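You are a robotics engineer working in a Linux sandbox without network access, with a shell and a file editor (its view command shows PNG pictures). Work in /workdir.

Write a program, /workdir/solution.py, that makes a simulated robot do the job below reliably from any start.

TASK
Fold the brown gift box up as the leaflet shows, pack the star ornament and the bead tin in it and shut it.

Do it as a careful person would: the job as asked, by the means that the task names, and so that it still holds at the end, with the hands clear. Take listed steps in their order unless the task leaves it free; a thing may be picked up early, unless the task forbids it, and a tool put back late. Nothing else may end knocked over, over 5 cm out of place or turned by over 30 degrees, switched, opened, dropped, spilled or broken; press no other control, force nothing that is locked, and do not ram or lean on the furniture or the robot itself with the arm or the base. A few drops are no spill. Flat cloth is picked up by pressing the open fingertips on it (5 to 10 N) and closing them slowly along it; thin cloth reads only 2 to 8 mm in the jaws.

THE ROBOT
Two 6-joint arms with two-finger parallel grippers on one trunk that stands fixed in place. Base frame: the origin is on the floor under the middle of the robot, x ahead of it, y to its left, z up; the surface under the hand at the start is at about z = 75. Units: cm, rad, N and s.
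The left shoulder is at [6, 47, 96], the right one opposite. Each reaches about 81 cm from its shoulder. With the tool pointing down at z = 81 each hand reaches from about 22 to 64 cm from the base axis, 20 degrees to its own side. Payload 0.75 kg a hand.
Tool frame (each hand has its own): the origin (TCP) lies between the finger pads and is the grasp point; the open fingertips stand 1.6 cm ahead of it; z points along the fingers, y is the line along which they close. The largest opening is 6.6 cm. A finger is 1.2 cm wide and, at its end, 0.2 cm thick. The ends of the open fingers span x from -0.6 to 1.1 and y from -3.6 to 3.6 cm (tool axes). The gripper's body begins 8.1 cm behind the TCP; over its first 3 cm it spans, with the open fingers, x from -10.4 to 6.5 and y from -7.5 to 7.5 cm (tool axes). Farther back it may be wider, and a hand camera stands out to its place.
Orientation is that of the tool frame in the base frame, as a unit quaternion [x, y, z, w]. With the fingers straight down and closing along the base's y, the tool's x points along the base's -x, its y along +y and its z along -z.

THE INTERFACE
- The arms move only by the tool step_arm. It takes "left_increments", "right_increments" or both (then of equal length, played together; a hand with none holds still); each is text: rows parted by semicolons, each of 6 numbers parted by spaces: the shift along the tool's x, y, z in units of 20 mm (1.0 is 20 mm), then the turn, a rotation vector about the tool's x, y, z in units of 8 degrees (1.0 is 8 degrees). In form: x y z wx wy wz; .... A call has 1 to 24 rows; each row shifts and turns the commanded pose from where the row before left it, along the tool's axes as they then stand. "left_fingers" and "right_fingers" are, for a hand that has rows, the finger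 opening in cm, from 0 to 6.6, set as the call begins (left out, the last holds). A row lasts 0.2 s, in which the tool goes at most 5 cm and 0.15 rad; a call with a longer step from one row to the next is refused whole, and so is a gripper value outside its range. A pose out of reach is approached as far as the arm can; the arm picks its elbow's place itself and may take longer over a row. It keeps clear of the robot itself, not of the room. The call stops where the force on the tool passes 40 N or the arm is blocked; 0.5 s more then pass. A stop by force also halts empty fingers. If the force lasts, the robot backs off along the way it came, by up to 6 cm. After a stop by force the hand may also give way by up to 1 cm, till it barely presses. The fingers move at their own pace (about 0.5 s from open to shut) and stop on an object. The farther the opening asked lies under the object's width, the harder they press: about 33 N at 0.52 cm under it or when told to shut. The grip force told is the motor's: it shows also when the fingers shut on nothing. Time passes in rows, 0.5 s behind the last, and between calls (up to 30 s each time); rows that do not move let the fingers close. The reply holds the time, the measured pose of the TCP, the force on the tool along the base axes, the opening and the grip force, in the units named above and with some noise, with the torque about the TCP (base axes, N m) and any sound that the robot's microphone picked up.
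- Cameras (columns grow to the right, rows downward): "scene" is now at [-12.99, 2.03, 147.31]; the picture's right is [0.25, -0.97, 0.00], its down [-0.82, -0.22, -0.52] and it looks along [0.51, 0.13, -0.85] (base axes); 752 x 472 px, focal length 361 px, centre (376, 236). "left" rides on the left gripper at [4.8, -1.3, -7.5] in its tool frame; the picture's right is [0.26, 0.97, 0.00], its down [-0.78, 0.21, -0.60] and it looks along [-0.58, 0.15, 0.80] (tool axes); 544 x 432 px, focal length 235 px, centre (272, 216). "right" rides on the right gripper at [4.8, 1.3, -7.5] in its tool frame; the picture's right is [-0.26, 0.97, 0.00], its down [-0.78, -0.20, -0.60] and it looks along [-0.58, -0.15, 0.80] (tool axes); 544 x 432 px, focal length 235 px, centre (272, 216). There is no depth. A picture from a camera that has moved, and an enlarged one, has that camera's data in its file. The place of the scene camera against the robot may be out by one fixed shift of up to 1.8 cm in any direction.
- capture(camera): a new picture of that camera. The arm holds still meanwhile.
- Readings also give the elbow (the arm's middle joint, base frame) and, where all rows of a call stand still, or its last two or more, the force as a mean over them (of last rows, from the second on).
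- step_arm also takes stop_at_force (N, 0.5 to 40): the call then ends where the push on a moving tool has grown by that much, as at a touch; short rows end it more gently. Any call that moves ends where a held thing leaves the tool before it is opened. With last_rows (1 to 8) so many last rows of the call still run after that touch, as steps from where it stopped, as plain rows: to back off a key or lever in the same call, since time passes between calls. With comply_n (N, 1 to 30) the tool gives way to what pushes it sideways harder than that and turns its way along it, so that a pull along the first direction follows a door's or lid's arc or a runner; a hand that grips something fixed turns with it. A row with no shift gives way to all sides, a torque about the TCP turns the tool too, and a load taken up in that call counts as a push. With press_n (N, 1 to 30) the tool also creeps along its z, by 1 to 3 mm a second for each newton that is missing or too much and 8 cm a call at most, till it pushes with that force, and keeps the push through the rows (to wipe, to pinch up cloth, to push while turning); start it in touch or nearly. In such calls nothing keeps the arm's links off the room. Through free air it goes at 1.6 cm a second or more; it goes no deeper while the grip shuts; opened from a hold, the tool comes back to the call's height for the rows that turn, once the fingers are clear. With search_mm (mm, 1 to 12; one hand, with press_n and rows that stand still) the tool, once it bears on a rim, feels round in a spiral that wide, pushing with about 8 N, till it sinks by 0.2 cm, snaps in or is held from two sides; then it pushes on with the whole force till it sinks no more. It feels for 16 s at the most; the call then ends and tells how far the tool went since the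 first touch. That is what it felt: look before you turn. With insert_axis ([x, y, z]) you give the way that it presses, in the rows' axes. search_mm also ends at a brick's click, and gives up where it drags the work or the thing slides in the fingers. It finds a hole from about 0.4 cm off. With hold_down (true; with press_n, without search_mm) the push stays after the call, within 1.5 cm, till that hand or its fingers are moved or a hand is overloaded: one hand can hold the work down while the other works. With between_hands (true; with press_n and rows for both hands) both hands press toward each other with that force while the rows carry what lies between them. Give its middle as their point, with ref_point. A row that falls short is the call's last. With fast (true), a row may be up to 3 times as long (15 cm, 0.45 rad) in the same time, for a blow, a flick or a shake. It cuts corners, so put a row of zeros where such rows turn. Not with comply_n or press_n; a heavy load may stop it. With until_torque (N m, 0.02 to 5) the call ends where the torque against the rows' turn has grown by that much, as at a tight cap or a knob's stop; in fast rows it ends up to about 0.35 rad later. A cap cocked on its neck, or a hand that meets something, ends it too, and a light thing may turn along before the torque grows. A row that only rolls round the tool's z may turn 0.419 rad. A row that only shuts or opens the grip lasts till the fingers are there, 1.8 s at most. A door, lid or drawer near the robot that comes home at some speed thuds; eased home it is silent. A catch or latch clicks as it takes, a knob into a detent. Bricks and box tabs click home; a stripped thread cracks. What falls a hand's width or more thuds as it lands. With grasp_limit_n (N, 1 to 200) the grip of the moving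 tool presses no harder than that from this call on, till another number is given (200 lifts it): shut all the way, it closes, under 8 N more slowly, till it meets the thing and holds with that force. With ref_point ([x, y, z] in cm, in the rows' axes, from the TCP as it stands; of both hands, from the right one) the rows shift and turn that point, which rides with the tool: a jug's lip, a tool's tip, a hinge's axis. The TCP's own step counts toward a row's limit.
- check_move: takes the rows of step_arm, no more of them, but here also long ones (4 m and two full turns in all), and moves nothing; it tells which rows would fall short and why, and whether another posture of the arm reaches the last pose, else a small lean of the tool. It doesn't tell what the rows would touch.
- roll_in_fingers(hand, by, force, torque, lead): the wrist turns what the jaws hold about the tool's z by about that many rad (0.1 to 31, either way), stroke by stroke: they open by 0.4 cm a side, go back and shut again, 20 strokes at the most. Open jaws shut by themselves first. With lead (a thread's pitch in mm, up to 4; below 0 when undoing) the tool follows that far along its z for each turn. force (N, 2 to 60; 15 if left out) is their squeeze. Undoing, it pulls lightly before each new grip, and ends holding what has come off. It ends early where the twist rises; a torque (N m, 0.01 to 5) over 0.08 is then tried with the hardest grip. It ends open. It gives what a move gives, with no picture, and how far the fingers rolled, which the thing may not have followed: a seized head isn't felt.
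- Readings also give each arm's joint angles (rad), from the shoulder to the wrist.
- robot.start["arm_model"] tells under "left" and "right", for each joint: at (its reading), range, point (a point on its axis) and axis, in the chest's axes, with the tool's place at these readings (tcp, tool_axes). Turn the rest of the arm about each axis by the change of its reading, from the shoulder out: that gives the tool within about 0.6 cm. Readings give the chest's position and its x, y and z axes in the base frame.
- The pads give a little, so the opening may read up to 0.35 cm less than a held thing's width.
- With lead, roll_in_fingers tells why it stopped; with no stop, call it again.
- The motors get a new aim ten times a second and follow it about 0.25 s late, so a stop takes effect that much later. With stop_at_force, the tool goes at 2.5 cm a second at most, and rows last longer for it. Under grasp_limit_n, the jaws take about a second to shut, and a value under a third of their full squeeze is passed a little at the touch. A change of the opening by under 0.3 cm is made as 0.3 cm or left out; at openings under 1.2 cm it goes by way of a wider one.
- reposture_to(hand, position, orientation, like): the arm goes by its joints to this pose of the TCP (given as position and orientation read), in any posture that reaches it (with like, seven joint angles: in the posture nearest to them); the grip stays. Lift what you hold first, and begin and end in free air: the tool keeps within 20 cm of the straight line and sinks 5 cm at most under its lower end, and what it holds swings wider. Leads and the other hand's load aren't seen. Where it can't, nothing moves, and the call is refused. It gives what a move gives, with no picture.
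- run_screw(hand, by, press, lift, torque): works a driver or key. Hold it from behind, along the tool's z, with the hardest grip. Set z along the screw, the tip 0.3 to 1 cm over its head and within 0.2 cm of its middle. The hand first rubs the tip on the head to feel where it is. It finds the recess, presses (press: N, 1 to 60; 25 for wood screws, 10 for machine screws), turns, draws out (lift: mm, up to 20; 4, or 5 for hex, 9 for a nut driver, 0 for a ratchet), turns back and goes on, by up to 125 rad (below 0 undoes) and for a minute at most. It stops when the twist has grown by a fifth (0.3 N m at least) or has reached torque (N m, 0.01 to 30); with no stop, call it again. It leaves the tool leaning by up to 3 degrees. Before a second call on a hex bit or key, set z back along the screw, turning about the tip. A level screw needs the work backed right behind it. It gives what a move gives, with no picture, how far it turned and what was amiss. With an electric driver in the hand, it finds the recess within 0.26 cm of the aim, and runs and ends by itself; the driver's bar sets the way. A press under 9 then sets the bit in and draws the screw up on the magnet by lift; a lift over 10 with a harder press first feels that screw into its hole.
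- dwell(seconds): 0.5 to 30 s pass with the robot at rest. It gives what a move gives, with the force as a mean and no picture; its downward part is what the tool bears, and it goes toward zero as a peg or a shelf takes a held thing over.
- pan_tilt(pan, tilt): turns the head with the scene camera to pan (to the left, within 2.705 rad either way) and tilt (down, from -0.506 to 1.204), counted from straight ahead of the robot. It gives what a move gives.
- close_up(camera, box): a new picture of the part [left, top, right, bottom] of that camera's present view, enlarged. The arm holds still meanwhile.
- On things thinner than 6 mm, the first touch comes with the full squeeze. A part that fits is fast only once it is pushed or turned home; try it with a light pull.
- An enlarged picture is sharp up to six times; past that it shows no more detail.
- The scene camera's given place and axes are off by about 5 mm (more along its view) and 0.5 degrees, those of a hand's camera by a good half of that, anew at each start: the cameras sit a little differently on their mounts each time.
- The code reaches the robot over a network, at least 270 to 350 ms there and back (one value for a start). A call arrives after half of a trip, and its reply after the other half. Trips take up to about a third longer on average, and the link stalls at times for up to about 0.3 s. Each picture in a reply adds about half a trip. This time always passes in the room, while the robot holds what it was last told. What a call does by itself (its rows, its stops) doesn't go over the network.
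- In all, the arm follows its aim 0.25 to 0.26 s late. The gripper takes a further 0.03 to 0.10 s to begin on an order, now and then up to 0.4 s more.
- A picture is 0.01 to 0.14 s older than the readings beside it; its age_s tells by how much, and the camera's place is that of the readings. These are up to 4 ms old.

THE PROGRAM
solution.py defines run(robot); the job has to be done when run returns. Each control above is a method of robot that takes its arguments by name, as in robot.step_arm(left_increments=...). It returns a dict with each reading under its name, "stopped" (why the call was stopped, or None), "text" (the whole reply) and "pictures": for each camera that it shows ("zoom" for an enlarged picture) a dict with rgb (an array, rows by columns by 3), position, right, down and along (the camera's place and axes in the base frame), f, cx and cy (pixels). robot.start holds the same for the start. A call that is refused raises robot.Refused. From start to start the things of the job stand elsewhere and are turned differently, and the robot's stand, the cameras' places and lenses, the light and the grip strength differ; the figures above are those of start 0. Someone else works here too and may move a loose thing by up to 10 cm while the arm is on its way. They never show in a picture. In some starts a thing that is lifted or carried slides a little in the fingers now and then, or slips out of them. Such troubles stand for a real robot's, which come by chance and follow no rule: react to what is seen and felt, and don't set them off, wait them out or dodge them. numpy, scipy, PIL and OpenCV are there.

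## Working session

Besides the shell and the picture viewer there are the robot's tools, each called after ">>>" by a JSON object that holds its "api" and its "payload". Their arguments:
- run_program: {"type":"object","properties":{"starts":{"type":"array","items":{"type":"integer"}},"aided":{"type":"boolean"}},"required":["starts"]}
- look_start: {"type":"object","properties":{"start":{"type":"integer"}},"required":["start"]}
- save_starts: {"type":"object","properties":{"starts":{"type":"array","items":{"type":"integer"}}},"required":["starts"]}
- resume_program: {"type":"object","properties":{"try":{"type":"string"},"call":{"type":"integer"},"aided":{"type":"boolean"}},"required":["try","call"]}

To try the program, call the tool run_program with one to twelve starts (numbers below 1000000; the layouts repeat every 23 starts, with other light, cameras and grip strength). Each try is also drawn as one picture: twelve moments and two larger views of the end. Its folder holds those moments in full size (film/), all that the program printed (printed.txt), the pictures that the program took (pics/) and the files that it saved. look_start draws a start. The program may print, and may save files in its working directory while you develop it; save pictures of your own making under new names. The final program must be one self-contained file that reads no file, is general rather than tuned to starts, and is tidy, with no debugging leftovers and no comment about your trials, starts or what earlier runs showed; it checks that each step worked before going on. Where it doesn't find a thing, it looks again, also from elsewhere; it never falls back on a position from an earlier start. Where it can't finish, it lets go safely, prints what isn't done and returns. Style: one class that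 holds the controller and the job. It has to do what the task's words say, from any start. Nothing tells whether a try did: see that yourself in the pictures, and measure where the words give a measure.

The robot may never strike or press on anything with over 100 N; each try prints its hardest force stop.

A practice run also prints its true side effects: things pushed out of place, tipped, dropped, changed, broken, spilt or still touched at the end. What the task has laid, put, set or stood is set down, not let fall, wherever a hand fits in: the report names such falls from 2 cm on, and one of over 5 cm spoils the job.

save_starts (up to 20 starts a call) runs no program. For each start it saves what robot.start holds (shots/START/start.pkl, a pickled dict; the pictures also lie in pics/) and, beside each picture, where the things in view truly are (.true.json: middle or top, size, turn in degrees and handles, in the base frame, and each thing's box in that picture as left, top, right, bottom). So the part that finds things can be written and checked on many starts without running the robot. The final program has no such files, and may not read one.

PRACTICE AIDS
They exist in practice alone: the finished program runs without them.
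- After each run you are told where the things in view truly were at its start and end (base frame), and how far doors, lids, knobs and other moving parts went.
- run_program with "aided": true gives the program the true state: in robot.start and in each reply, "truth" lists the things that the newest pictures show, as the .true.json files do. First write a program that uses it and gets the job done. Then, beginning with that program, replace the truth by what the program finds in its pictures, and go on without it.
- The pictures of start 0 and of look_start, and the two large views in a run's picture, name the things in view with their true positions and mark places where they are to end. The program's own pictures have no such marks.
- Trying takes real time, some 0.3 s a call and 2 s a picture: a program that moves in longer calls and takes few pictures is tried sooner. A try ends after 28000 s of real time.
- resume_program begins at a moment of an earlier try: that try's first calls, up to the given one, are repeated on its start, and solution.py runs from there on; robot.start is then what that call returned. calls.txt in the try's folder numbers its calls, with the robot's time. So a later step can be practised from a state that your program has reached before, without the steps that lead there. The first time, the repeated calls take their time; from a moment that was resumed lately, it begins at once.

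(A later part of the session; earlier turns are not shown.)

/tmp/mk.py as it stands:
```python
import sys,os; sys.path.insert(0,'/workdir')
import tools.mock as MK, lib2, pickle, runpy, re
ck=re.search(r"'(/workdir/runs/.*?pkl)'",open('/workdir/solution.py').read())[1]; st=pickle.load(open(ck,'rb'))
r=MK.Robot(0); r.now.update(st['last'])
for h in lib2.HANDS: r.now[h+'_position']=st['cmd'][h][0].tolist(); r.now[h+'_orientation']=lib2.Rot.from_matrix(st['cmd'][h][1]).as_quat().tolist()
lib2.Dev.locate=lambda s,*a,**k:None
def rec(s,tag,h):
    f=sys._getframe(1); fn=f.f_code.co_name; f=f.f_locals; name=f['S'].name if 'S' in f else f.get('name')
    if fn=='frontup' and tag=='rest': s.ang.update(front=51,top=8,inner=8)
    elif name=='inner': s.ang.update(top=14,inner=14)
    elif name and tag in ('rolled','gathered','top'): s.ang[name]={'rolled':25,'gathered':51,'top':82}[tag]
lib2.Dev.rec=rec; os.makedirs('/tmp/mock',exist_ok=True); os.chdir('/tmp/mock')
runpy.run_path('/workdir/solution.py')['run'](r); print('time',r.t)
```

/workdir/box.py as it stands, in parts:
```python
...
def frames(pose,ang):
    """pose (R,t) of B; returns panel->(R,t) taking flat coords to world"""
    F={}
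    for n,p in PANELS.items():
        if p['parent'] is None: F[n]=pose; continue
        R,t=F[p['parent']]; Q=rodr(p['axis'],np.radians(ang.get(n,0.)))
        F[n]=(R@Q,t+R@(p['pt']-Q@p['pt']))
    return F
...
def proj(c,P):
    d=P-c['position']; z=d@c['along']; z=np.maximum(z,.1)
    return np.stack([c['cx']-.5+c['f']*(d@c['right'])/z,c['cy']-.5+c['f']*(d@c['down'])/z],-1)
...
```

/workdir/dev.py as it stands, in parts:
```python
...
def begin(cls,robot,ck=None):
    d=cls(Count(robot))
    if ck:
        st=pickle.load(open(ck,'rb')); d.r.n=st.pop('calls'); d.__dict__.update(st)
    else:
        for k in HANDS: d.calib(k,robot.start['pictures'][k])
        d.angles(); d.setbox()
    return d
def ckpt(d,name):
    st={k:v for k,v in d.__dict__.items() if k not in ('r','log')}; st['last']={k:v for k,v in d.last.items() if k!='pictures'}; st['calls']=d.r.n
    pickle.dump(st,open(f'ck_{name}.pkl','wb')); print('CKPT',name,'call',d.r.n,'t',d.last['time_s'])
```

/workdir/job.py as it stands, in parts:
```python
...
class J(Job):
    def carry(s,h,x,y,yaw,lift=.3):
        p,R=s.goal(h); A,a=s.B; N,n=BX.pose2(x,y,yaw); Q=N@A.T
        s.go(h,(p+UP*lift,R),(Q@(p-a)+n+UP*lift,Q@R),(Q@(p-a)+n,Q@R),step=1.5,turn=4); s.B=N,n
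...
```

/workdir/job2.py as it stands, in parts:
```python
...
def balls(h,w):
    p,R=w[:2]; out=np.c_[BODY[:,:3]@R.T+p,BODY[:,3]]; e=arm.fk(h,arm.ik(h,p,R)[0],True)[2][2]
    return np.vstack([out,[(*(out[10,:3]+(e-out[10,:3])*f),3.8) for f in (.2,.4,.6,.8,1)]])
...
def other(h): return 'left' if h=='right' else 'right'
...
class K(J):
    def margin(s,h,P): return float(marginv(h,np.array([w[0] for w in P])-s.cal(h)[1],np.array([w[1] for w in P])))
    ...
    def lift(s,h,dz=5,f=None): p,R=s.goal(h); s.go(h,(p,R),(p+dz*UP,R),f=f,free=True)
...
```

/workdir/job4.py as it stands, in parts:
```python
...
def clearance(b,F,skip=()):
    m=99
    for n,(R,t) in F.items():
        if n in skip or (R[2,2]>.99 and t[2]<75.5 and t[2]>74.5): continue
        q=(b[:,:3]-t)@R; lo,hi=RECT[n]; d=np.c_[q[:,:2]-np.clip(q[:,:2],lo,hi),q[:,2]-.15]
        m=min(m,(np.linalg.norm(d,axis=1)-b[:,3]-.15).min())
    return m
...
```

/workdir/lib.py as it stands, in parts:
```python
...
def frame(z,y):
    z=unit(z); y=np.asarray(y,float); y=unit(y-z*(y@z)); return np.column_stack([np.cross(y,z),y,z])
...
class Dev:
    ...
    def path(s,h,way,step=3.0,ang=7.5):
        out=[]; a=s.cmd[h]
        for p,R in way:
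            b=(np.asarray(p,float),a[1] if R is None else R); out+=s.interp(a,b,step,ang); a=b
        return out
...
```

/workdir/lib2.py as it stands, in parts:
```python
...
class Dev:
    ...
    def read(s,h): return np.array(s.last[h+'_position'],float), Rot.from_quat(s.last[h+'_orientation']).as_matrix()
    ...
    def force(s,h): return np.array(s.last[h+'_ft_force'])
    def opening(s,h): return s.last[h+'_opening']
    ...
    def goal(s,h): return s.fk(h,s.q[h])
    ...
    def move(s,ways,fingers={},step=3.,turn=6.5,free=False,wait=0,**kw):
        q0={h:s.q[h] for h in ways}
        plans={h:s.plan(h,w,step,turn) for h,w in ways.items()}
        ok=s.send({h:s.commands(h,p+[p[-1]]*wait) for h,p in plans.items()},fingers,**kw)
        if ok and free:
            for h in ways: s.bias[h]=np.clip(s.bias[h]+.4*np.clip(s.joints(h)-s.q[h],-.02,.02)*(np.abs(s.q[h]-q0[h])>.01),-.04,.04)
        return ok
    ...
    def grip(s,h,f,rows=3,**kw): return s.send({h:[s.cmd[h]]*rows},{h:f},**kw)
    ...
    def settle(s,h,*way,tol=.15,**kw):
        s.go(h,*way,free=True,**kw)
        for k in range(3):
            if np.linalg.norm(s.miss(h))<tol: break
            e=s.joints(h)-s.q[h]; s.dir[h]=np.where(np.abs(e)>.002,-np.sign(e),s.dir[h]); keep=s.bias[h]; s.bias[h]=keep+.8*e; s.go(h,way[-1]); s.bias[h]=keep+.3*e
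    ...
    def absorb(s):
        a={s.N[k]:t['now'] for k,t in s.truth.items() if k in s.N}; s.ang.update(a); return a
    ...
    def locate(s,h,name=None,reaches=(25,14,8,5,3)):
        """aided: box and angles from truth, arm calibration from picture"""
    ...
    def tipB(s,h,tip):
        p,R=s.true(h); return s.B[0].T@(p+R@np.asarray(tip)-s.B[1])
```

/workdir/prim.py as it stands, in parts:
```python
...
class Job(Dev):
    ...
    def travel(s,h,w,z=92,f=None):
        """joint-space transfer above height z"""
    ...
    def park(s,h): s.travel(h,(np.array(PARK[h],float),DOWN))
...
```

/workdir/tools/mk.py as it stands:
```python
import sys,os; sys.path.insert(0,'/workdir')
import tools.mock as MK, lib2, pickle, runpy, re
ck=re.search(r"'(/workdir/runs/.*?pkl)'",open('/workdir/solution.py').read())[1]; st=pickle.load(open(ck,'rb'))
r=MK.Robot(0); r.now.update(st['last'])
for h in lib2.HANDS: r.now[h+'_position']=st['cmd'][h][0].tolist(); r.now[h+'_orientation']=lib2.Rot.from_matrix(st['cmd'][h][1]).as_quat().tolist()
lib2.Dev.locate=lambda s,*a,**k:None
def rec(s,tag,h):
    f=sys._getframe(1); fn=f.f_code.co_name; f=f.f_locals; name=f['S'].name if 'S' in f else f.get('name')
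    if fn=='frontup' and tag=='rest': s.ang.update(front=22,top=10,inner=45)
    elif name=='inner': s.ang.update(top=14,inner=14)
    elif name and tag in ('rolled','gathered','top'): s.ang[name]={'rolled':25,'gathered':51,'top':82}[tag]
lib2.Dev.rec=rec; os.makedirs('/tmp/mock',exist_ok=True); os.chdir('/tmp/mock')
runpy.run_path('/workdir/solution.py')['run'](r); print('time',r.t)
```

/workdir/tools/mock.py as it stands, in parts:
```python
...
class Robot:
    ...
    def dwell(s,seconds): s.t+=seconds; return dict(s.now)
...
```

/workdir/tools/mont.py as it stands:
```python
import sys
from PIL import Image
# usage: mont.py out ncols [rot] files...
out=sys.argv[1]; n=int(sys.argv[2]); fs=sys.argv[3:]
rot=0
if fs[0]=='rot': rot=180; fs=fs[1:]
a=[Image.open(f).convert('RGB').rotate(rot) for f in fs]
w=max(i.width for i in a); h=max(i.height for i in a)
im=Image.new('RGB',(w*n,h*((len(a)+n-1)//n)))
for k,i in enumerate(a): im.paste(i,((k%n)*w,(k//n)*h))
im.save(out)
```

>>> {"api": "resume_program", "payload": {"try": "047_start0", "call": 240, "aided": true}}

```text
start 0: the program ran to its end; ended at 538 s after 52 calls; force stops 0; side effects: gift box inner is still touched; picture: runs/048_start0/film.png
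truly, at the start (base frame, cm): brown gift box middle [42.7, -3.7, 75.1], turned 168.0 degrees; star ornament middle [35.1, 19.8, 76.4], turned -58.0 degrees; brown gift box inside top [42.7, -3.9, 75.3], turned 168.0 degrees; bead tin middle [43.7, 23.2, 76.4], turned -68.0 degrees; brown gift box right back ear middle [30.6, -12.1, 75.1], turned to 0.0 degrees (shut 90.0, open 0.0); ornament board middle [39.5, 21.5, 75.3], turned -68.0 degrees; brown gift box right side middle [32.7, -1.6, 75.1], turned to -0.0 degrees (shut 90.0, open 0.0); brown gift box right front ear middle [35.0, 8.9, 75.1], turned to -0.0 degrees (shut 90.0, open 0.0); brown gift box back wall middle [40.5, -14.2, 75.1], turned to -0.0 degrees (shut 90.0, open 0.0); brown gift box inner wall middle [46.1, 12.4, 75.1], turned to 0.0 degrees (shut 90.0, open 0.0); brown gift box right lid wing middle [29.4, -22.6, 75.1], turned to 0.0 degrees (shut 90.0, open 0.0); brown gift box wall top middle [45.5, 9.6, 75.1], turned to -0.0 degrees (shut 90.0, open 0.0); brown gift box front wall middle [44.9, 6.8, 75.1], turned to -0.0 degrees (shut 90.0, open 0.0); folded yellow t-shirt middle [40.0, 41.5, 78.1], turned -89.0 degrees; brown gift box lid middle [38.4, -24.2, 75.1], turned to 0.0 degrees (shut 90.0, open 0.0); folded red t-shirt middle [41.0, 41.9, 76.0], turned -91.0 degrees
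truly, at the end (base frame, cm): brown gift box middle [35.8, -6.9, 75.2], turned -165.0 degrees; star ornament middle [35.0, 20.0, 76.4], turned -60.0 degrees; bead tin middle [43.7, 23.2, 76.4], turned -70.0 degrees; brown gift box inner wall middle [34.0, -0.6, 78.5], turned to 101.0 degrees (shut 90.0, open 0.0); brown gift box wall top middle [33.6, 0.8, 80.5], turned to 51.4 degrees (shut 90.0, open 0.0); brown gift box front wall middle [33.6, 1.0, 77.7], turned to 88.2 degrees (shut 90.0, open 0.0); brown gift box left side middle [43.3, -4.9, 77.7], turned to 87.4 degrees (shut 90.0, open 0.0); brown gift box right front ear middle [29.0, -0.6, 77.8], turned to 89.4 degrees (shut 90.0, open 0.0); brown gift box right side middle [28.3, -9.0, 77.7], turned to 87.4 degrees (shut 90.0, open 0.0); brown gift box left back ear middle [42.8, -13.7, 77.8], turned to 78.8 degrees (shut 90.0, open 0.0); brown gift box right back ear middle [33.2, -16.3, 77.8], turned to 78.5 degrees (shut 90.0, open 0.0); brown gift box back wall middle [38.6, -17.3, 75.2], turned to -0.0 degrees (shut 90.0, open 0.0); ornament board middle [39.4, 21.7, 75.3], turned -70.0 degrees; brown gift box left lid wing middle [50.3, -25.0, 75.2], turned to 0.5 degrees (shut 90.0, open 0.0); brown gift box lid middle [41.4, -27.1, 75.1], turned to 0.0 degrees (shut 90.0, open 0.0); brown gift box right lid wing middle [32.6, -29.9, 75.2], turned to 0.7 degrees (shut 90.0, open 0.0)
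truly, parts that move: brown gift box right back ear turns from 90 (shut) to 0 (open) degrees: 0 at the start, 0 to 84.7 on the way, 78.5 at the end; brown gift box right side turns from 90 (shut) to 0 (open) degrees: -0 at the start, -0 to 92 on the way, 87.4 at the end; brown gift box right front ear turns from 90 (shut) to 0 (open) degrees: -0 at the start, -0 to 90.2 on the way, 89.4 at the end; brown gift box back wall turns from 90 (shut) to 0 (open) degrees: -0 at the start, -1.5 to 0.4 on the way, -0 at the end; brown gift box inner wall turns from 90 (shut) to 0 (open) degrees: 0 at the start, 0 to 138.4 on the way, 101 at the end; brown gift box right lid wing turns from 90 (shut) to 0 (open) degrees: 0 at the start, 0 to 0.8 on the way, 0.7 at the end; brown gift box wall top turns from 90 (shut) to 0 (open) degrees: -0 at the start, -0 to 74 on the way, 51.4 at the end; brown gift box front wall turns from 90 (shut) to 0 (open) degrees: -0 at the start, -0 to 90.7 on the way, 88.2 at the end
=90 fearL=89 bearL=78 sideR=92 fearR=90 bearR=77 op 3.31 0.6 miss [ 0.38  0.31 -0.42]
[ 88.  13. 128.] 2.7 box [35.7, -7.4, 75.1] -165.0 0 front=89 top=11 inner=134 sideL=90 fearL=90 bearL=78 sideR=92 fearR=90 bearR=78 op 2.73 0.8 miss [ 0.49  0.16 -0.42]
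[ 89.  17. 138.] 2.1 box [35.7, -7.4, 75.1] -165.0 0 front=90 top=13 inner=138 sideL=90 fearL=90 bearL=78 sideR=92 fearR=90 bearR=77 op 2.11 3.5 miss [ 0.49 -0.03 -0.05]
[ 90  35 130] 1.6 box [35.7, -7.4, 75.1] -165.0 0 front=90 top=21 inner=136 sideL=90 fearL=90 bearL=78 sideR=92 fearR=90 bearR=77 op 1.79 12.6 miss [ 0.47 -0.09  0.27]
[ 90  55 125] 0.9 box [35.7, -7.4, 75.1] -165.0 0 front=91 top=32 inner=133 sideL=90 fearL=90 bearL=78 sideR=92 fearR=90 bearR=77 op 1.44 28.8 miss [ 0.49 -0.32  0.62]
shut box [35.7, -7.4, 75.1] -165.0 0 front=91 top=42 inner=129 sideL=90 fearL=90 bearL=78 sideR=92 fearR=90 bearR=78 op 1.21 20.1 miss [ 0.49 -0.18  0.6 ]
CKPT shut call 266 t 506.1
free box [35.8, -7.4, 75.3] -165.0 1 front=91 top=54 inner=124 back=-1 sideL=91 fearL=90 bearL=79 sideR=92 fearR=90 bearR=78 op 0.82 33.3 miss [ 0.54 -0.05  0.59]
over box [35.8, -7.4, 75.3] -165.0 1 front=90 top=58 inner=121 back=-1 sideL=91 fearL=90 sideR=92 fearR=90 bearR=78 op 0.0 3.8 miss [-0.08  0.    0.06]
CKPT over call 276 t 522.1
F8 box [35.8, -7.4, 75.3] -165.0 1 front=90 top=58 inner=121 back=-1 sideL=91 fearL=90 sideR=92 fearR=90 bearR=78 op 0.0 4.0 miss [-0.22 -0.16 -0.06]
F14 box [35.8, -7.4, 75.3] -165.0 1 front=90 top=59 inner=121 back=-2 sideL=91 fearL=90 sideR=92 fearR=90 bearR=78 op 0.0 4.2 miss [-0.21 -0.14  0.04]
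F20 box [35.8, -7.4, 75.3] -165.0 1 front=90 top=59 inner=120 back=-2 sideL=91 fearL=90 sideR=92 fearR=90 bearR=78 op 0.0 3.9 miss [-0.21 -0.13  0.16]
F25 box [35.8, -7.4, 75.3] -165.0 1 front=90 top=59 inner=120 back=-2 sideL=91 fearL=90 sideR=92 fearR=90 bearR=78 op 0.0 3.9 miss [-0.2  -0.12  0.24]
eased box [35.9, -7.3, 75.3] -165.0 1 front=89 top=74 inner=97 back=-1 sideL=88 fearL=90 sideR=88 fearR=90 bearR=78 op 0.0 3.5 miss [-0.2  -0.13  0.12]
shut box [35.9, -7.3, 75.2] -165.0 0 front=90 top=70 inner=108 sideL=88 fearL=90 sideR=88 fearR=90 bearR=78 op 0.0 4.1 miss [-0.18 -0.23  0.11]
up box [35.9, -7.3, 75.2] -165.0 0 front=90 top=70 inner=110 sideL=88 fearL=90 sideR=88 fearR=90 bearR=78 op 0.0 4.0 miss [-0.13  0.    0.22]
open box [35.8, -6.9, 75.2] -165.0 0 front=88 top=51 inner=101 sideL=87 fearL=89 sideR=87 fearR=89 bearR=78 op 0.0 3.8 miss [-0.14  0.01  0.31]
CKPT rolled call 292 t 537.6
```

```bash
cd /workdir; cat > solution.py <<'E'
import sys; sys.path.insert(0,'/workdir')
from job5 import *
def run(robot):
    d=begin(O,robot,'/workdir/runs/048_start0/ck_over.pkl'); h,o='left','right'
    p,R=d.goal(o); p=p-.7*UP; q,Q=d.goal(h)
    d.go(o,(p,R),(p-.4*UP,R,(0,0,-22)),wait=1); d.rec('press',o)
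    for G in (22,15,10,7):
        d.go(h,(q-.3*UP,Q,(0,0,-8)),f=0,grasp_limit_n=G,wait=4); d.rec('G%d %.2f %.1f'%(G,d.opening(h),d.last['left_grasp_force']),o)
    d.grip(h,0,5,grasp_limit_n=200); d.rec('shut',o)
    d.go(h,(q,Q),f=3,wait=2); d.rec('open',o)
    d.go(o,(p,R),(p+3*UP,R),free=True); d.rec('up',o)
E
python tools/mk.py 2>&1 | grep -v taken | tail -8
```

```text
time 15.0
```

>>> {"api": "resume_program", "payload": {"try": "048_start0", "call": 276, "aided": true}}

```text
start 0: the program ran to its end; ended at 542 s after 16 calls; force stops 0; side effects: gift box front is still touched; gift box inner is still touched; picture: runs/049_start0/film.png
truly, at the start (base frame, cm): brown gift box middle [42.7, -3.7, 75.1], turned 168.0 degrees; star ornament middle [35.1, 19.8, 76.4], turned -58.0 degrees; brown gift box inside top [42.7, -3.9, 75.3], turned 168.0 degrees; bead tin middle [43.7, 23.2, 76.4], turned -68.0 degrees; brown gift box right back ear middle [30.6, -12.1, 75.1], turned to 0.0 degrees (shut 90.0, open 0.0); ornament board middle [39.5, 21.5, 75.3], turned -68.0 degrees; brown gift box right side middle [32.7, -1.6, 75.1], turned to -0.0 degrees (shut 90.0, open 0.0); brown gift box right front ear middle [35.0, 8.9, 75.1], turned to -0.0 degrees (shut 90.0, open 0.0); brown gift box back wall middle [40.5, -14.2, 75.1], turned to -0.0 degrees (shut 90.0, open 0.0); brown gift box inner wall middle [46.1, 12.4, 75.1], turned to 0.0 degrees (shut 90.0, open 0.0); brown gift box right lid wing middle [29.4, -22.6, 75.1], turned to 0.0 degrees (shut 90.0, open 0.0); brown gift box wall top middle [45.5, 9.6, 75.1], turned to -0.0 degrees (shut 90.0, open 0.0); brown gift box front wall middle [44.9, 6.8, 75.1], turned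 to -0.0 degrees (shut 90.0, open 0.0); folded yellow t-shirt middle [40.0, 41.5, 78.1], turned -89.0 degrees; brown gift box lid middle [38.4, -24.2, 75.1], turned to 0.0 degrees (shut 90.0, open 0.0); folded red t-shirt middle [41.0, 41.9, 76.0], turned -91.0 degrees
truly, at the end (base frame, cm): brown gift box middle [35.7, -6.2, 75.2], turned -164.0 degrees; star ornament middle [35.0, 20.0, 76.4], turned -60.0 degrees; bead tin middle [43.7, 23.2, 76.4], turned -70.0 degrees; brown gift box inner wall middle [33.9, 0.1, 78.5], turned to 101.1 degrees (shut 90.0, open 0.0); brown gift box front wall middle [33.4, 1.7, 77.7], turned to 88.2 degrees (shut 90.0, open 0.0); brown gift box wall top middle [33.5, 1.5, 80.5], turned to 51.3 degrees (shut 90.0, open 0.0); brown gift box left side middle [43.1, -4.1, 77.7], turned to 87.4 degrees (shut 90.0, open 0.0); brown gift box right side middle [28.2, -8.3, 77.7], turned to 87.4 degrees (shut 90.0, open 0.0); brown gift box left back ear middle [42.7, -12.9, 77.8], turned to 78.8 degrees (shut 90.0, open 0.0); brown gift box right back ear middle [33.1, -15.6, 77.8], turned to 78.5 degrees (shut 90.0, open 0.0); brown gift box back wall middle [38.6, -16.5, 75.2], turned to 0.0 degrees (shut 90.0, open 0.0); ornament board middle [39.4, 21.7, 75.3], turned -70.0 degrees; brown gift box left lid wing middle [50.2, -24.2, 75.2], turned to 0.5 degrees (shut 90.0, open 0.0); brown gift box lid middle [41.3, -26.4, 75.1], turned to 0.0 degrees (shut 90.0, open 0.0); brown gift box right lid wing middle [32.6, -29.2, 75.2], turned to 0.7 degrees (shut 90.0, open 0.0); brown gift box lid flap middle [44.0, -35.7, 75.1], turned to 0.0 degrees (shut 90.0, open 0.0)
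truly, parts that move: brown gift box right back ear turns from 90 (shut) to 0 (open) degrees: 0 at the start, 0 to 78.5 on the way, 78.5 at the end; brown gift box right side turns from 90 (shut) to 0 (open) degrees: -0 at the start, -0 to 92 on the way, 87.4 at the end; brown gift box right front ear turns from 90 (shut) to 0 (open) degrees: -0 at the start, -0 to 90.2 on the way, 89.4 at the end; brown gift box back wall turns from 90 (shut) to 0 (open) degrees: -0 at the start, -1.5 to 0.4 on the way, 0 at the end; brown gift box inner wall turns from 90 (shut) to 0 (open) degrees: 0 at the start, 0 to 138.4 on the way, 101.1 at the end; brown gift box right lid wing turns from 90 (shut) to 0 (open) degrees: 0 at the start, 0 to 0.8 on the way, 0.7 at the end; brown gift box wall top turns from 90 (shut) to 0 (open) degrees: -0 at the start, -0 to 71.6 on the way, 51.3 at the end; brown gift box front wall turns from 90 (shut) to 0 (open) degrees: -0 at the start, -0 to 90.7 on the way, 88.2 at the end
press box [35.8, -7.4, 75.3] -165.0 1 front=90 top=59 inner=121 back=-2 sideL=91 fearL=90 bearL=79 sideR=92 fearR=90 bearR=78 op 0.0 4.2 miss [-0.12 -0.05  0.18]
G22 0.82 21.4 box [35.8, -7.4, 75.2] -165.0 1 front=90 top=61 inner=118 sideL=91 fearL=90 bearL=79 sideR=92 fearR=90 bearR=78 op 0.0 4.3 miss [-0.09 -0.1   0.15]
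G15 0.86 16.7 box [35.8, -7.4, 75.2] -165.0 0 front=90 top=67 inner=113 sideL=91 fearL=90 bearL=79 sideR=92 fearR=90 bearR=78 op 0.0 4.2 miss [-0.06 -0.13  0.1 ]
G10 0.86 10.6 box [35.8, -7.4, 75.2] -165.0 0 front=90 top=70 inner=110 sideL=90 fearL=90 bearL=79 sideR=92 fearR=90 bearR=78 op 0.0 3.9 miss [-0.06 -0.15  0.06]
G7 0.90 7.4 box [35.8, -7.4, 75.2] -165.0 0 front=90 top=71 inner=109 sideL=90 fearL=90 bearL=79 sideR=92 fearR=90 bearR=78 op 0.0 4.0 miss [-0.06 -0.15  0.05]
shut box [35.8, -7.4, 75.2] -165.0 0 front=90 top=71 inner=109 sideL=90 fearL=90 bearL=79 sideR=92 fearR=90 bearR=78 op 0.0 3.2 miss [-0.05 -0.15  0.05]
open box [35.8, -7.4, 75.2] -165.0 0 front=90 top=72 inner=107 sideL=88 fearL=90 bearL=79 sideR=92 fearR=90 bearR=78 op 0.0 4.1 miss [-0.07 -0.13  0.05]
up box [35.7, -6.2, 75.1] -164.0 0 front=88 top=51 inner=101 sideL=87 fearL=89 bearL=79 sideR=87 fearR=89 bearR=78 op 0.0 4.0 miss [-0.1  -0.11 -0.02]
```

```bash
cd /workdir; ls runs/049_start0/*.png; R=runs/049_start0; F=($R/r*.png); python tools/mont.py m.png 2 ${F[4]} ${F[6]} ${F[7]} $R/film/$(ls $R/film | tail -4 | head -1)
```

```text
runs/049_start0/film.png
runs/049_start0/r50.png
runs/049_start0/r51.png
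runs/049_start0/r52.png
runs/049_start0/r53.png
runs/049_start0/r54.png
runs/049_start0/r55.png
runs/049_start0/r56.png
runs/049_start0/r57.png
```

View /workdir/m.png

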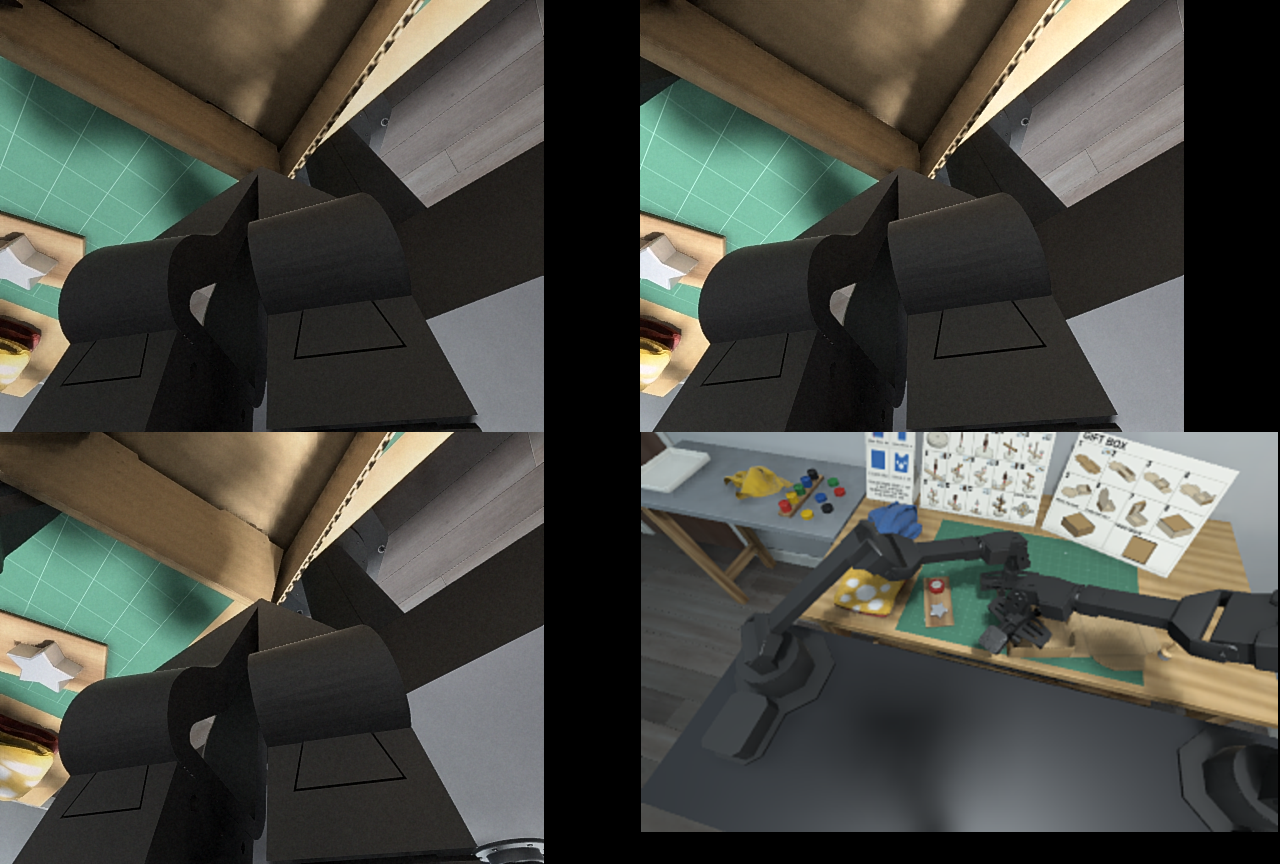

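```bash
cd /workdir; cat runs/049_start0/calls.txt | tail -18 | cut -c1-150; python - <<'E'
import cv2,pickle,numpy as np,box as BX
d=pickle.load(open('runs/049_start0/r54.pkl','rb')); im=cv2.imread('runs/049_start0/r54.png')
im=(255*(im/255.)**.6).astype(np.uint8); c=dict(d['cam'],rgb=im)
a=cv2.resize(im,None,fx=4,fy=4,interpolation=cv2.INTER_CUBIC)[:800,:1400]
b=a.copy(); R,t=d['B']
for S in BX.SLOTS:
    u=(BX.proj(c,np.c_[S,[.3]*4]@R.T+t)+.5)*4; cv2.polylines(b,[u.astype(np.int32)],True,(255,0,255),1)
R,t=BX.frames(d['B'],d['ang'])['inner']; P=BX.PANELS['inner']['poly']
cv2.polylines(b,[((BX.proj(c,np.c_[P,np.zeros(len(P))]@R.T+t)+.5)*4).astype(np.int32)],True,(0,255,255),1)
cv2.imwrite('m.png',np.vstack([a,b]))
E
```

```text
275 522.1 s step_arm
276 522.4 s capture
277 524.6 s step_arm
278 524.9 s capture
279 527.1 s step_arm
280 527.4 s capture
281 529.4 s step_arm
282 529.8 s capture
283 531.7 s step_arm
284 532.0 s capture
285 534.0 s step_arm
286 534.4 s capture
287 536.3 s step_arm
288 536.6 s capture
289 538.4 s step_arm
290 538.7 s capture
291 541.3 s step_arm
292 541.7 s capture
```

View /workdir/m.png

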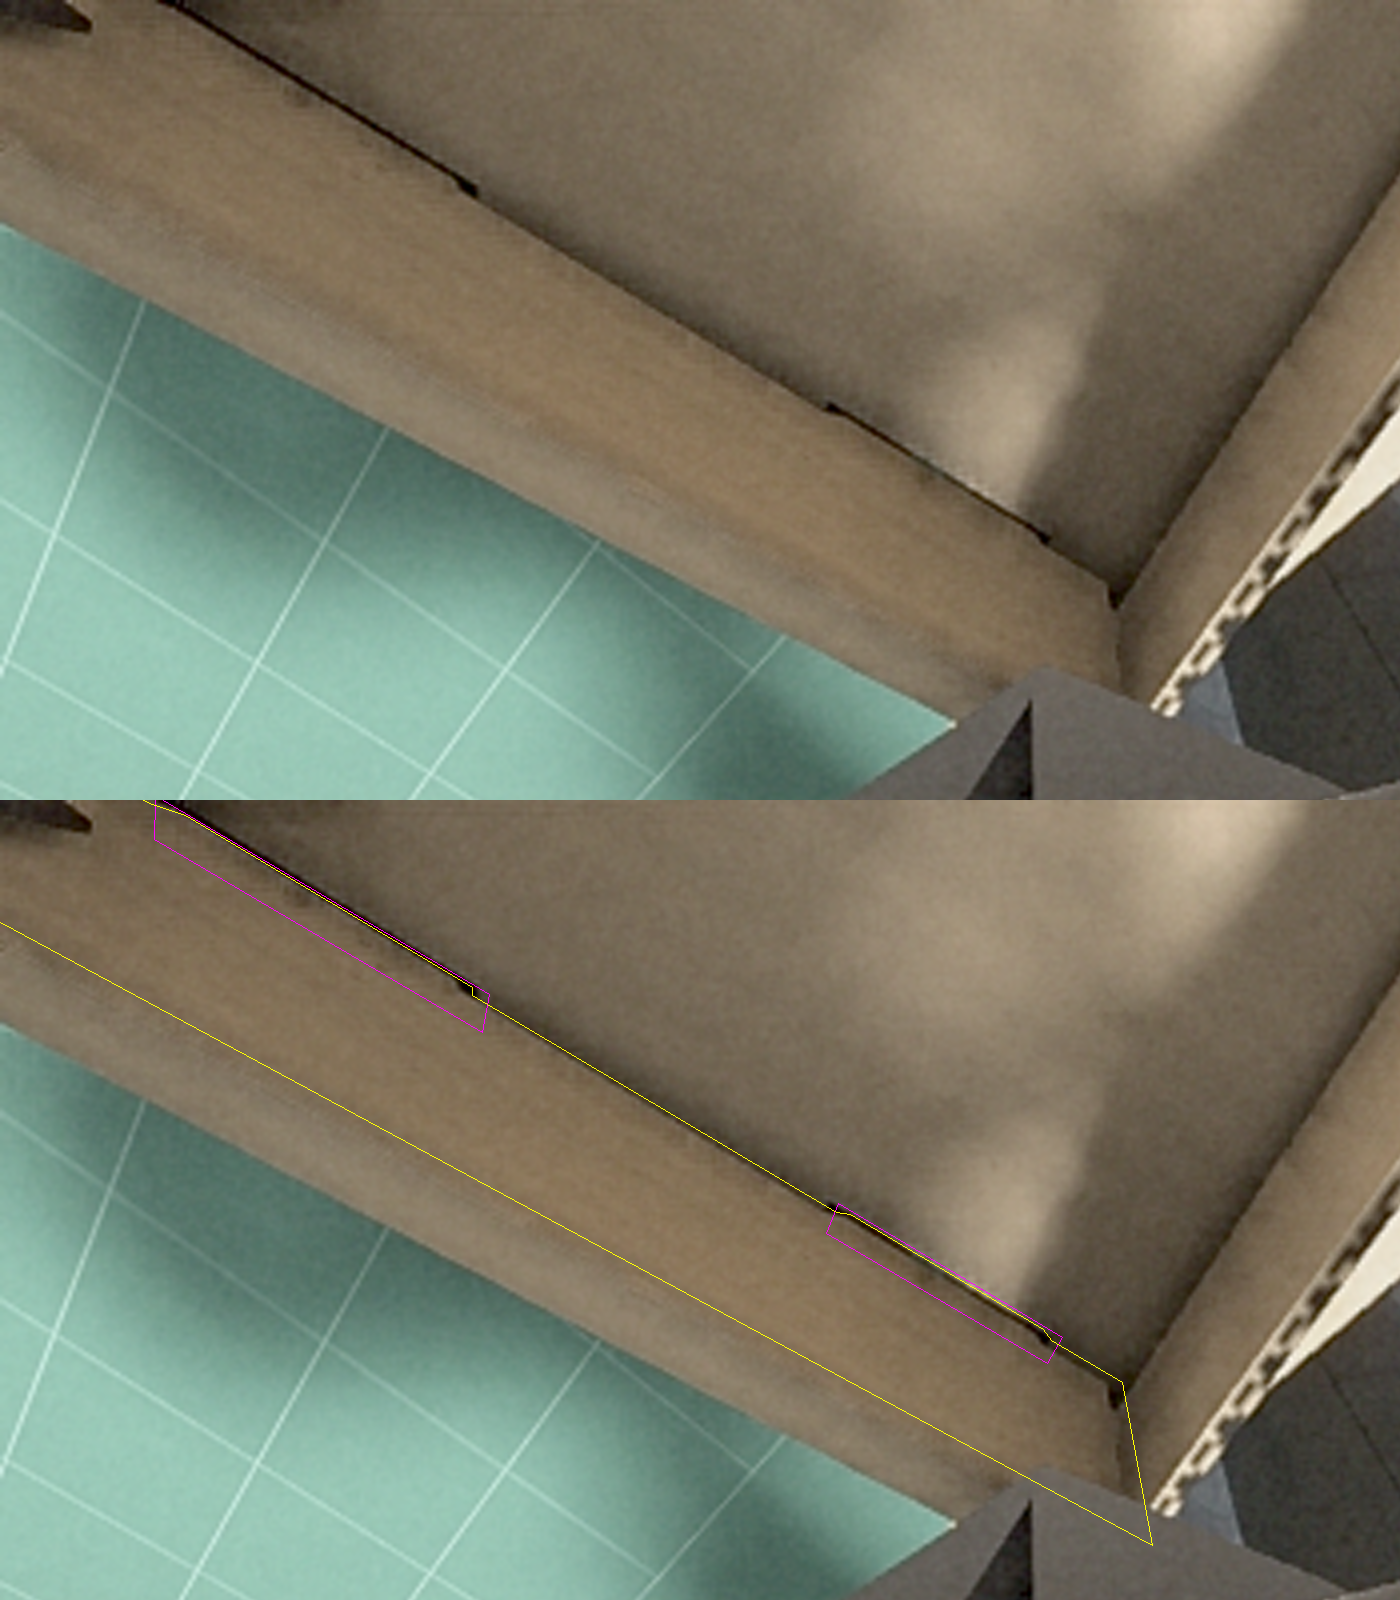

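```bash
cd /workdir; cat > solution.py <<'E'
import sys; sys.path.insert(0,'/workdir')
from job5 import *
def run(robot):
    d=begin(O,robot,'/workdir/runs/048_start0/ck_over.pkl'); h,o='left','right'
    p,R=d.goal(o); p=p-.7*UP; q,Q=d.goal(h)
    def show(t):
        d.pic(o); a=d.absorb(); print(t,[d.ang[k] for k in ('front','top','inner','sideL','sideR','fearL','fearR')],d.force(o),d.force(h),d.opening(h),d.tipB(o,TIP),d.last['stopped'])
    show('free')
    d.go(o,(p,R),(p-.4*UP,R,(0,0,-15)),wait=1); show('press')
    d.go(h,(q-.3*UP,Q,(0,0,-6)),f=0,grasp_limit_n=11,wait=4); show('G')
    for F in (20,25,30,35,40,45,50):
        ok=d.go(o,(p-.4*UP,R,(0,0,-F)),wait=4); show(F)
        if not ok: break
    d.pic(o,'zoom',(20,0,320,200))
    d.go(h,(q,Q),f=3,wait=2); show('open')
    d.go(o,(p,R),(p+3*UP,R),free=True); show('up')
E

```

```text
(no output)
```

>>> {"api": "resume_program", "payload": {"try": "048_start0", "call": 276, "aided": true}}

```text
start 0: the program ran to its end; ended at 543 s after 20 calls; force stops 1, the hardest at 44 N; side effects: none; picture: runs/050_start0/film.png
truly, at the start (base frame, cm): brown gift box middle [42.7, -3.7, 75.1], turned 168.0 degrees; star ornament middle [35.1, 19.8, 76.4], turned -58.0 degrees; brown gift box inside top [42.7, -3.9, 75.3], turned 168.0 degrees; bead tin middle [43.7, 23.2, 76.4], turned -68.0 degrees; brown gift box right back ear middle [30.6, -12.1, 75.1], turned to 0.0 degrees (shut 90.0, open 0.0); ornament board middle [39.5, 21.5, 75.3], turned -68.0 degrees; brown gift box right side middle [32.7, -1.6, 75.1], turned to -0.0 degrees (shut 90.0, open 0.0); brown gift box right front ear middle [35.0, 8.9, 75.1], turned to -0.0 degrees (shut 90.0, open 0.0); brown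 gift box back wall middle [40.5, -14.2, 75.1], turned to -0.0 degrees (shut 90.0, open 0.0); brown gift box inner wall middle [46.1, 12.4, 75.1], turned to 0.0 degrees (shut 90.0, open 0.0); brown gift box right lid wing middle [29.4, -22.6, 75.1], turned to 0.0 degrees (shut 90.0, open 0.0); brown gift box wall top middle [45.5, 9.6, 75.1], turned to -0.0 degrees (shut 90.0, open 0.0); brown gift box front wall middle [44.9, 6.8, 75.1], turned to -0.0 degrees (shut 90.0, open 0.0); folded yellow t-shirt middle [40.0, 41.5, 78.1], turned -89.0 degrees; brown gift box lid middle [38.4, -24.2, 75.1], turned to 0.0 degrees (shut 90.0, open 0.0); folded red t-shirt middle [41.0, 41.9, 76.0], turned -91.0 degrees
truly, at the end (base frame, cm): brown gift box middle [35.8, -7.4, 75.2], turned -165.0 degrees; star ornament middle [35.0, 20.0, 76.4], turned -60.0 degrees; bead tin middle [43.7, 23.2, 76.4], turned -70.0 degrees; brown gift box wall top middle [33.8, 0.2, 80.3], turned to 88.9 degrees (shut 90.0, open 0.0); brown gift box inner wall middle [33.9, -0.2, 77.7], turned to 90.3 degrees (shut 90.0, open 0.0); brown gift box front wall middle [33.7, 0.5, 77.7], turned to 89.4 degrees (shut 90.0, open 0.0); brown gift box left side middle [43.3, -5.4, 77.7], turned to 89.2 degrees (shut 90.0, open 0.0); brown gift box right front ear middle [29.3, -1.0, 77.6], turned to 89.6 degrees (shut 90.0, open 0.0); brown gift box right side middle [28.5, -9.3, 77.7], turned to 91.3 degrees (shut 90.0, open 0.0); brown gift box left back ear middle [42.7, -14.2, 77.7], turned to 78.8 degrees (shut 90.0, open 0.0); brown gift box right back ear middle [33.4, -16.7, 77.6], turned to 78.5 degrees (shut 90.0, open 0.0); brown gift box back wall middle [38.6, -17.8, 75.2], turned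 to -0.0 degrees (shut 90.0, open 0.0); ornament board middle [39.4, 21.7, 75.3], turned -70.0 degrees; brown gift box left lid wing middle [50.1, -25.6, 75.2], turned to 0.5 degrees (shut 90.0, open 0.0); brown gift box lid middle [41.2, -27.6, 75.1], turned to 0.0 degrees (shut 90.0, open 0.0); brown gift box right lid wing middle [32.4, -30.3, 75.2], turned to 0.7 degrees (shut 90.0, open 0.0)
truly, parts that move: brown gift box right back ear turns from 90 (shut) to 0 (open) degrees: 0 at the start, 0 to 78.5 on the way, 78.5 at the end; brown gift box right side turns from 90 (shut) to 0 (open) degrees: -0 at the start, -0 to 91.8 on the way, 91.3 at the end; brown gift box right front ear turns from 90 (shut) to 0 (open) degrees: -0 at the start, -0 to 89.6 on the way, 89.6 at the end; brown gift box back wall turns from 90 (shut) to 0 (open) degrees: -0 at the start, -1.3 to -0 on the way, -0 at the end; brown gift box inner wall turns from 90 (shut) to 0 (open) degrees: 0 at the start, 0 to 121.2 on the way, 90.3 at the end; brown gift box right lid wing turns from 90 (shut) to 0 (open) degrees: 0 at the start, 0 to 0.8 on the way, 0.7 at the end; brown gift box wall top turns from 90 (shut) to 0 (open) degrees: -0 at the start, -0 to 90.3 on the way, 88.9 at the end; brown gift box front wall turns from 90 (shut) to 0 (open) degrees: -0 at the start, -0 to 90.5 on the way, 89.4 at the end
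free [90.5, 58.2, 121.2, 90.6, 91.8, 90.0, 90.0] [-0.3  1.  -1.7] [0.1 0.2 1.3] 0.78 [-6.18  7.68  6.56] None
press [90.5, 58.5, 120.9, 90.6, 91.8, 90.0, 90.0] [-2.5 -3.2 17.7] [-0.7 -0.1  0.9] 0.78 [-6.22  7.68  5.56] None
G [90.1, 67.9, 112.1, 90.4, 91.6, 90.0, 90.0] [-1.6 -3.5 17.2] [-4.   3.9 12.6] 0.86 [-6.18  7.59  5.51] None
TEXT ['heard: click, click']
20 [89.7, 80.4, 100.0, 88.8, 91.4, 90.0, 90.0] [ 0.1 -0.9 21.4] [-2.5  2.2 11.1] 0.9 [-6.17  7.57  5.35] None
25 [89.7, 81.5, 98.9, 88.8, 91.3, 90.0, 90.0] [ 0.8  1.6 26.4] [-2.8  3.8 10.8] 0.9 [-6.17  7.57  5.34] None
30 [89.9, 88.8, 91.7, 89.1, 91.3, 90.0, 90.0] [ 0.9  0.2 29.4] [-1.5  1.  10.3] 0.9 [-6.16  7.52  5.26] None
35 [89.9, 89.8, 90.7, 89.2, 91.3, 90.0, 90.0] [ 1.6  2.9 35.9] [-1.9  0.7 10.3] 0.9 [-6.16  7.5   5.24] None
TEXT ['stopped in row 3 (right hand): the force on the tool passed its limit at 44 N (the readings are from after the stop); the commanded pose is now the measured one']
40 [89.9, 90.3, 90.3, 89.2, 91.3, 90.0, 90.0] [-0.4 -0.1  1.3] [-2.5  4.6 -0.1] 0.9 [-6.15  7.49  5.27] None
open [89.5, 88.9, 90.3, 89.2, 91.3, 90.0, 89.6] [ 1.4  0.8 -0.6] [ 4.6 -5.7 -1.6] 2.96 [-6.15  7.51  5.29] None
up [89.4, 88.9, 90.3, 89.2, 91.3, 90.0, 89.6] [-0.1  1.1 -1.9] [ 5.7 -5.6 -0.9] 2.96 [-5.62  7.34  8.95] None
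```

```bash
cd /workdir
cat > job6.py <<'E'
from job5 import *
class P6(O):
    fixed=False
    def setbox(s):
        if not s.fixed: super().setbox()
    def choose(s,tag,h,options,make,avoid=None):
        best=None
        for k in itertools.product(*options):
            f,P,cost=make(*k); m=s.margin(h,P)
            if m<-.3: continue
            q6=np.array([s.ik(h,*w[:2])[0][5] for w in P])
            if len(P)>1 and np.abs(np.diff(q6)).max()>2.5: m=-1
            G=9 if avoid is None else gap(np.vstack([balls(h,w) for w in P]),avoid)
            c=cost+30*max(0,.15-m)+.1*np.abs(q6).max()+2*max(0,2.5-G)
            if best is None or c<best[0]: best=c,f,k,m,G,cost
        print(tag,h,best[2],'margin %.2f gap %.1f cost %.1f'%best[3:]); return best[1]
    def click(s,h='left',o='right'):
        p,R=s.goal(o); p=p-.7*UP; q,Q=s.goal(h)
        s.go(o,(p,R),(p-.4*UP,R,(0,0,-15)),wait=1)
        s.go(h,(q-.3*UP,Q,(0,0,-6)),f=0,grasp_limit_n=11,wait=4)
        for F in (22,30): s.go(o,(p-.4*UP,R,(0,0,-F)),wait=4)
        s.go(o,(p,R),(p+3*UP,R),free=True); s.go(h,(q-.3*UP,Q),f=2,wait=1); s.rec('clicked',o)
    def holdfront(s,x=0,h='left'):
        def make(g,phi,x):
            f=lambda z,F=0:s.at([x,7.82,z],rot([0,1,0],phi)@frame(-UP,[0,g,0]),TIP,(0,0,-F))
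            return f,[f(8),f(2)],abs(phi)/20+abs(x)/5+abs(s.ik(h,*f(2)[:2])[0][5]-s.q[h][5])/3
        f=s.choose('hold',h,((1,-1),range(-30,31,10),(-3,0,3)),make)
        s.lift(h,6,f=2.5); s.go(h,f(8),free=True); s.locate(h); s.settle(h,f(6.2)); s.go(h,f(2),step=1.5); s.grip(h,0,3,grasp_limit_n=200); s.rec('front held',h)
    def backup(s,tilt=25,h='right',o='left',r=1.8):
        A,a=s.B; q,Q=s.goal(o); e=s.W([0,8.3,0])
        def tilted(t): T=rot(A[:,0],-t); return (T@A,T@(a-e)+e),(T@(q-e)+e,T@Q)
        path=[(tilt*(1-k),45*k,0) for k in np.linspace(0,1,9)]; more=[(0,60,0),(0,75,0),(0,90,0),(0,91,20),(0,91,40)]
        def make(g,phi,x):
            def f(t,b,l,r=r):
                s.B=tilted(t)[0]; w=s.on('flap',dict(back=b,lid=l,flap=max(0,40-t-b)),(x,-28.5-r),(np.sin(np.radians(phi)),np.cos(np.radians(phi))),g); s.B=A,a; return w
            return f,[f(*path[0],7)]+[f(*k) for k in path[::2]+more],abs(phi)/20+abs(x)/5
        f=s.choose('backup',h,((1,-1),range(-30,31,10),(-3,0,3)),make,balls(o,(q,Q)))
        s.travel(h,f(*path[0],9),f=4,z=98); s.fixed=True
        s.go(o,*[tilted(t)[1] for t in np.linspace(0,tilt,6)],turn=4); s.B=tilted(tilt)[0]; s.rec('tilted',h); s.B=A,a
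        s.go(h,f(*path[0],5.5),f(*path[0]),step=1.5); s.grip(h,0,3,grasp_limit_n=200); s.rec('held',h)
        s.move({h:[f(*k) for k in path],o:[tilted(k[0])[1] for k in path]},step=9,turn=20); s.fixed=False; s.rec('down',h)
        s.go(h,*[f(*k) for k in more],step=2.5); s.r.dwell(seconds=3); s.rec('top',h)
        s.go(h,f(0,75,25),f(0,52,19),step=2.5); s.go(h,f(0,52,19),f(0,52,19),f(0,52,19,8),f=3.5,free=True); s.rec('rest',h)
    def wing(s,name,top=147,h='right',r=3.,depth=1.8):
        gx=1 if name[-1]=='L' else -1
        def make(g,psi):
            z=(-gx*np.sin(np.radians(psi)),np.cos(np.radians(psi)))
            f=lambda w,d=depth:s.on(name,{name:w},(gx*(7.18+r)+z[0]*(d-depth),-26.6+depth+z[1]*(d-depth)),z,g)
            c=clearance(balls(h,f(top))[:13],BX.frames(s.B,s.ang),(name,))
            return f,[f(0,-3)]+[f(w) for w in np.linspace(0,top,7)]+[f(86,-3)],psi/30+3*max(0,.3-c)
        f=s.choose(name,h,((1,-1),(0,8,16,24,32)),make,balls(other(h),s.goal(other(h))))
        s.travel(h,f(s.ang[name],-3),f=3,z=100); s.locate(h,name); e0=s.ang[name]
        s.settle(h,f(e0,-.7)); s.go(h,f(e0),step=1.5); s.grip(h,0,3,grasp_limit_n=200); s.rec('held',h)
        g=f; B=s.B; keep=dict(s.ang)
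        s.go(h,*[f(e) for e in np.linspace(e0,top,12)]); s.r.dwell(seconds=4); s.rec('top',h); s.B=B; s.ang.update(keep)
        s.go(h,*[f(e) for e in np.linspace(top,88,6)]); s.go(h,f(86),f(86),f(86,-3),f=2.5,free=True); s.rec('rest',h)
    def flap(s,top=110,h='right',r=1.8):
        b0,l0,f0=s.ang['back'],s.ang['lid'],s.ang['flap']
        path=[(b0,l0,f0),(b0-5,l0-5,30),(b0-12,l0-12,60),(35,3,85),(33,0,top)]; back=[(35,3,85),(45,10,68),(58,22,64),(52,19,64)]
        def make(g,phi,x):
            f=lambda b,l,a,r=r:s.on('flap',dict(back=b,lid=l,flap=a),(x,-28.5-r),(np.sin(np.radians(phi)),np.cos(np.radians(phi))),g)
            return f,[f(*path[0],7)]+[f(*k) for k in path+back]+[f(*back[-1],7)],abs(phi)/20+abs(x)/5
        f=s.choose('flap',h,((1,-1),range(-40,41,10),(-3,0,3)),make,balls(other(h),s.goal(other(h))))
        s.travel(h,f(*path[0],7),f=3,z=102); s.locate(h,'flap')
        s.settle(h,f(*path[0],5)); s.go(h,f(*path[0]),step=1.5); s.grip(h,0,3,grasp_limit_n=200); s.rec('held',h)
        s.go(h,*[f(*k) for k in path],step=2); s.r.dwell(seconds=4); s.rec('top',h)
        s.go(h,*[f(*k) for k in back],step=2); s.go(h,f(*back[-1]),f(*back[-1]),f(*back[-1],7),f=3,free=True); s.rec('rest',h)
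E
cat > solution.py <<'E'
import sys; sys.path.insert(0,'/workdir')
from job6 import *
def run(robot):
    d=begin(P6,robot,'/workdir/runs/048_start0/ck_over.pkl')
    d.click(); d.park('right'); d.holdfront(); d.carry('left',37,-3,10); ckpt(d,'click')
    d.backup(); ckpt(d,'back')
    d.wing('wingR'); d.wing('wingL'); ckpt(d,'wings')
    d.flap(); ckpt(d,'flap')
E
python - <<'E'
s=open('tools/mk.py').read()
s=s.replace("    if fn=='frontup'","    if fn=='click': s.ang.update(front=90,top=90,inner=90)\n    elif fn=='backup': s.ang.update(back=50,lid=18) if tag=='rest' else 0\n    elif fn=='flap': s.ang.update(flap=64) if tag=='rest' else 0\n    elif fn=='wing': s.ang.update({name:85}) if tag=='rest' else 0\n    elif fn=='frontup'")
open('tools/mk.py','w').write(s)
E
time python tools/mk.py 2>&1 | grep -v taken | tail -20
```

```text
hold left (1, 0, 0) margin 0.31 gap 9.0 cost 0.1
CKPT click call 293 t 522.1
backup right (1, 30, -3) margin 0.04 gap -3.7 cost 2.1
CKPT back call 302 t 522.1
wingR right (1, 16) margin 0.15 gap 13.1 cost 0.5
wingL right (1, 8) margin 0.39 gap 11.4 cost 1.6
CKPT wings call 324 t 522.1
flap right (1, 20, 0) margin 0.34 gap 3.3 cost 1.0
CKPT flap call 335 t 522.1
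time 130.95
real	0m0.996s
user	0m1.046s
sys	0m0.062s
```

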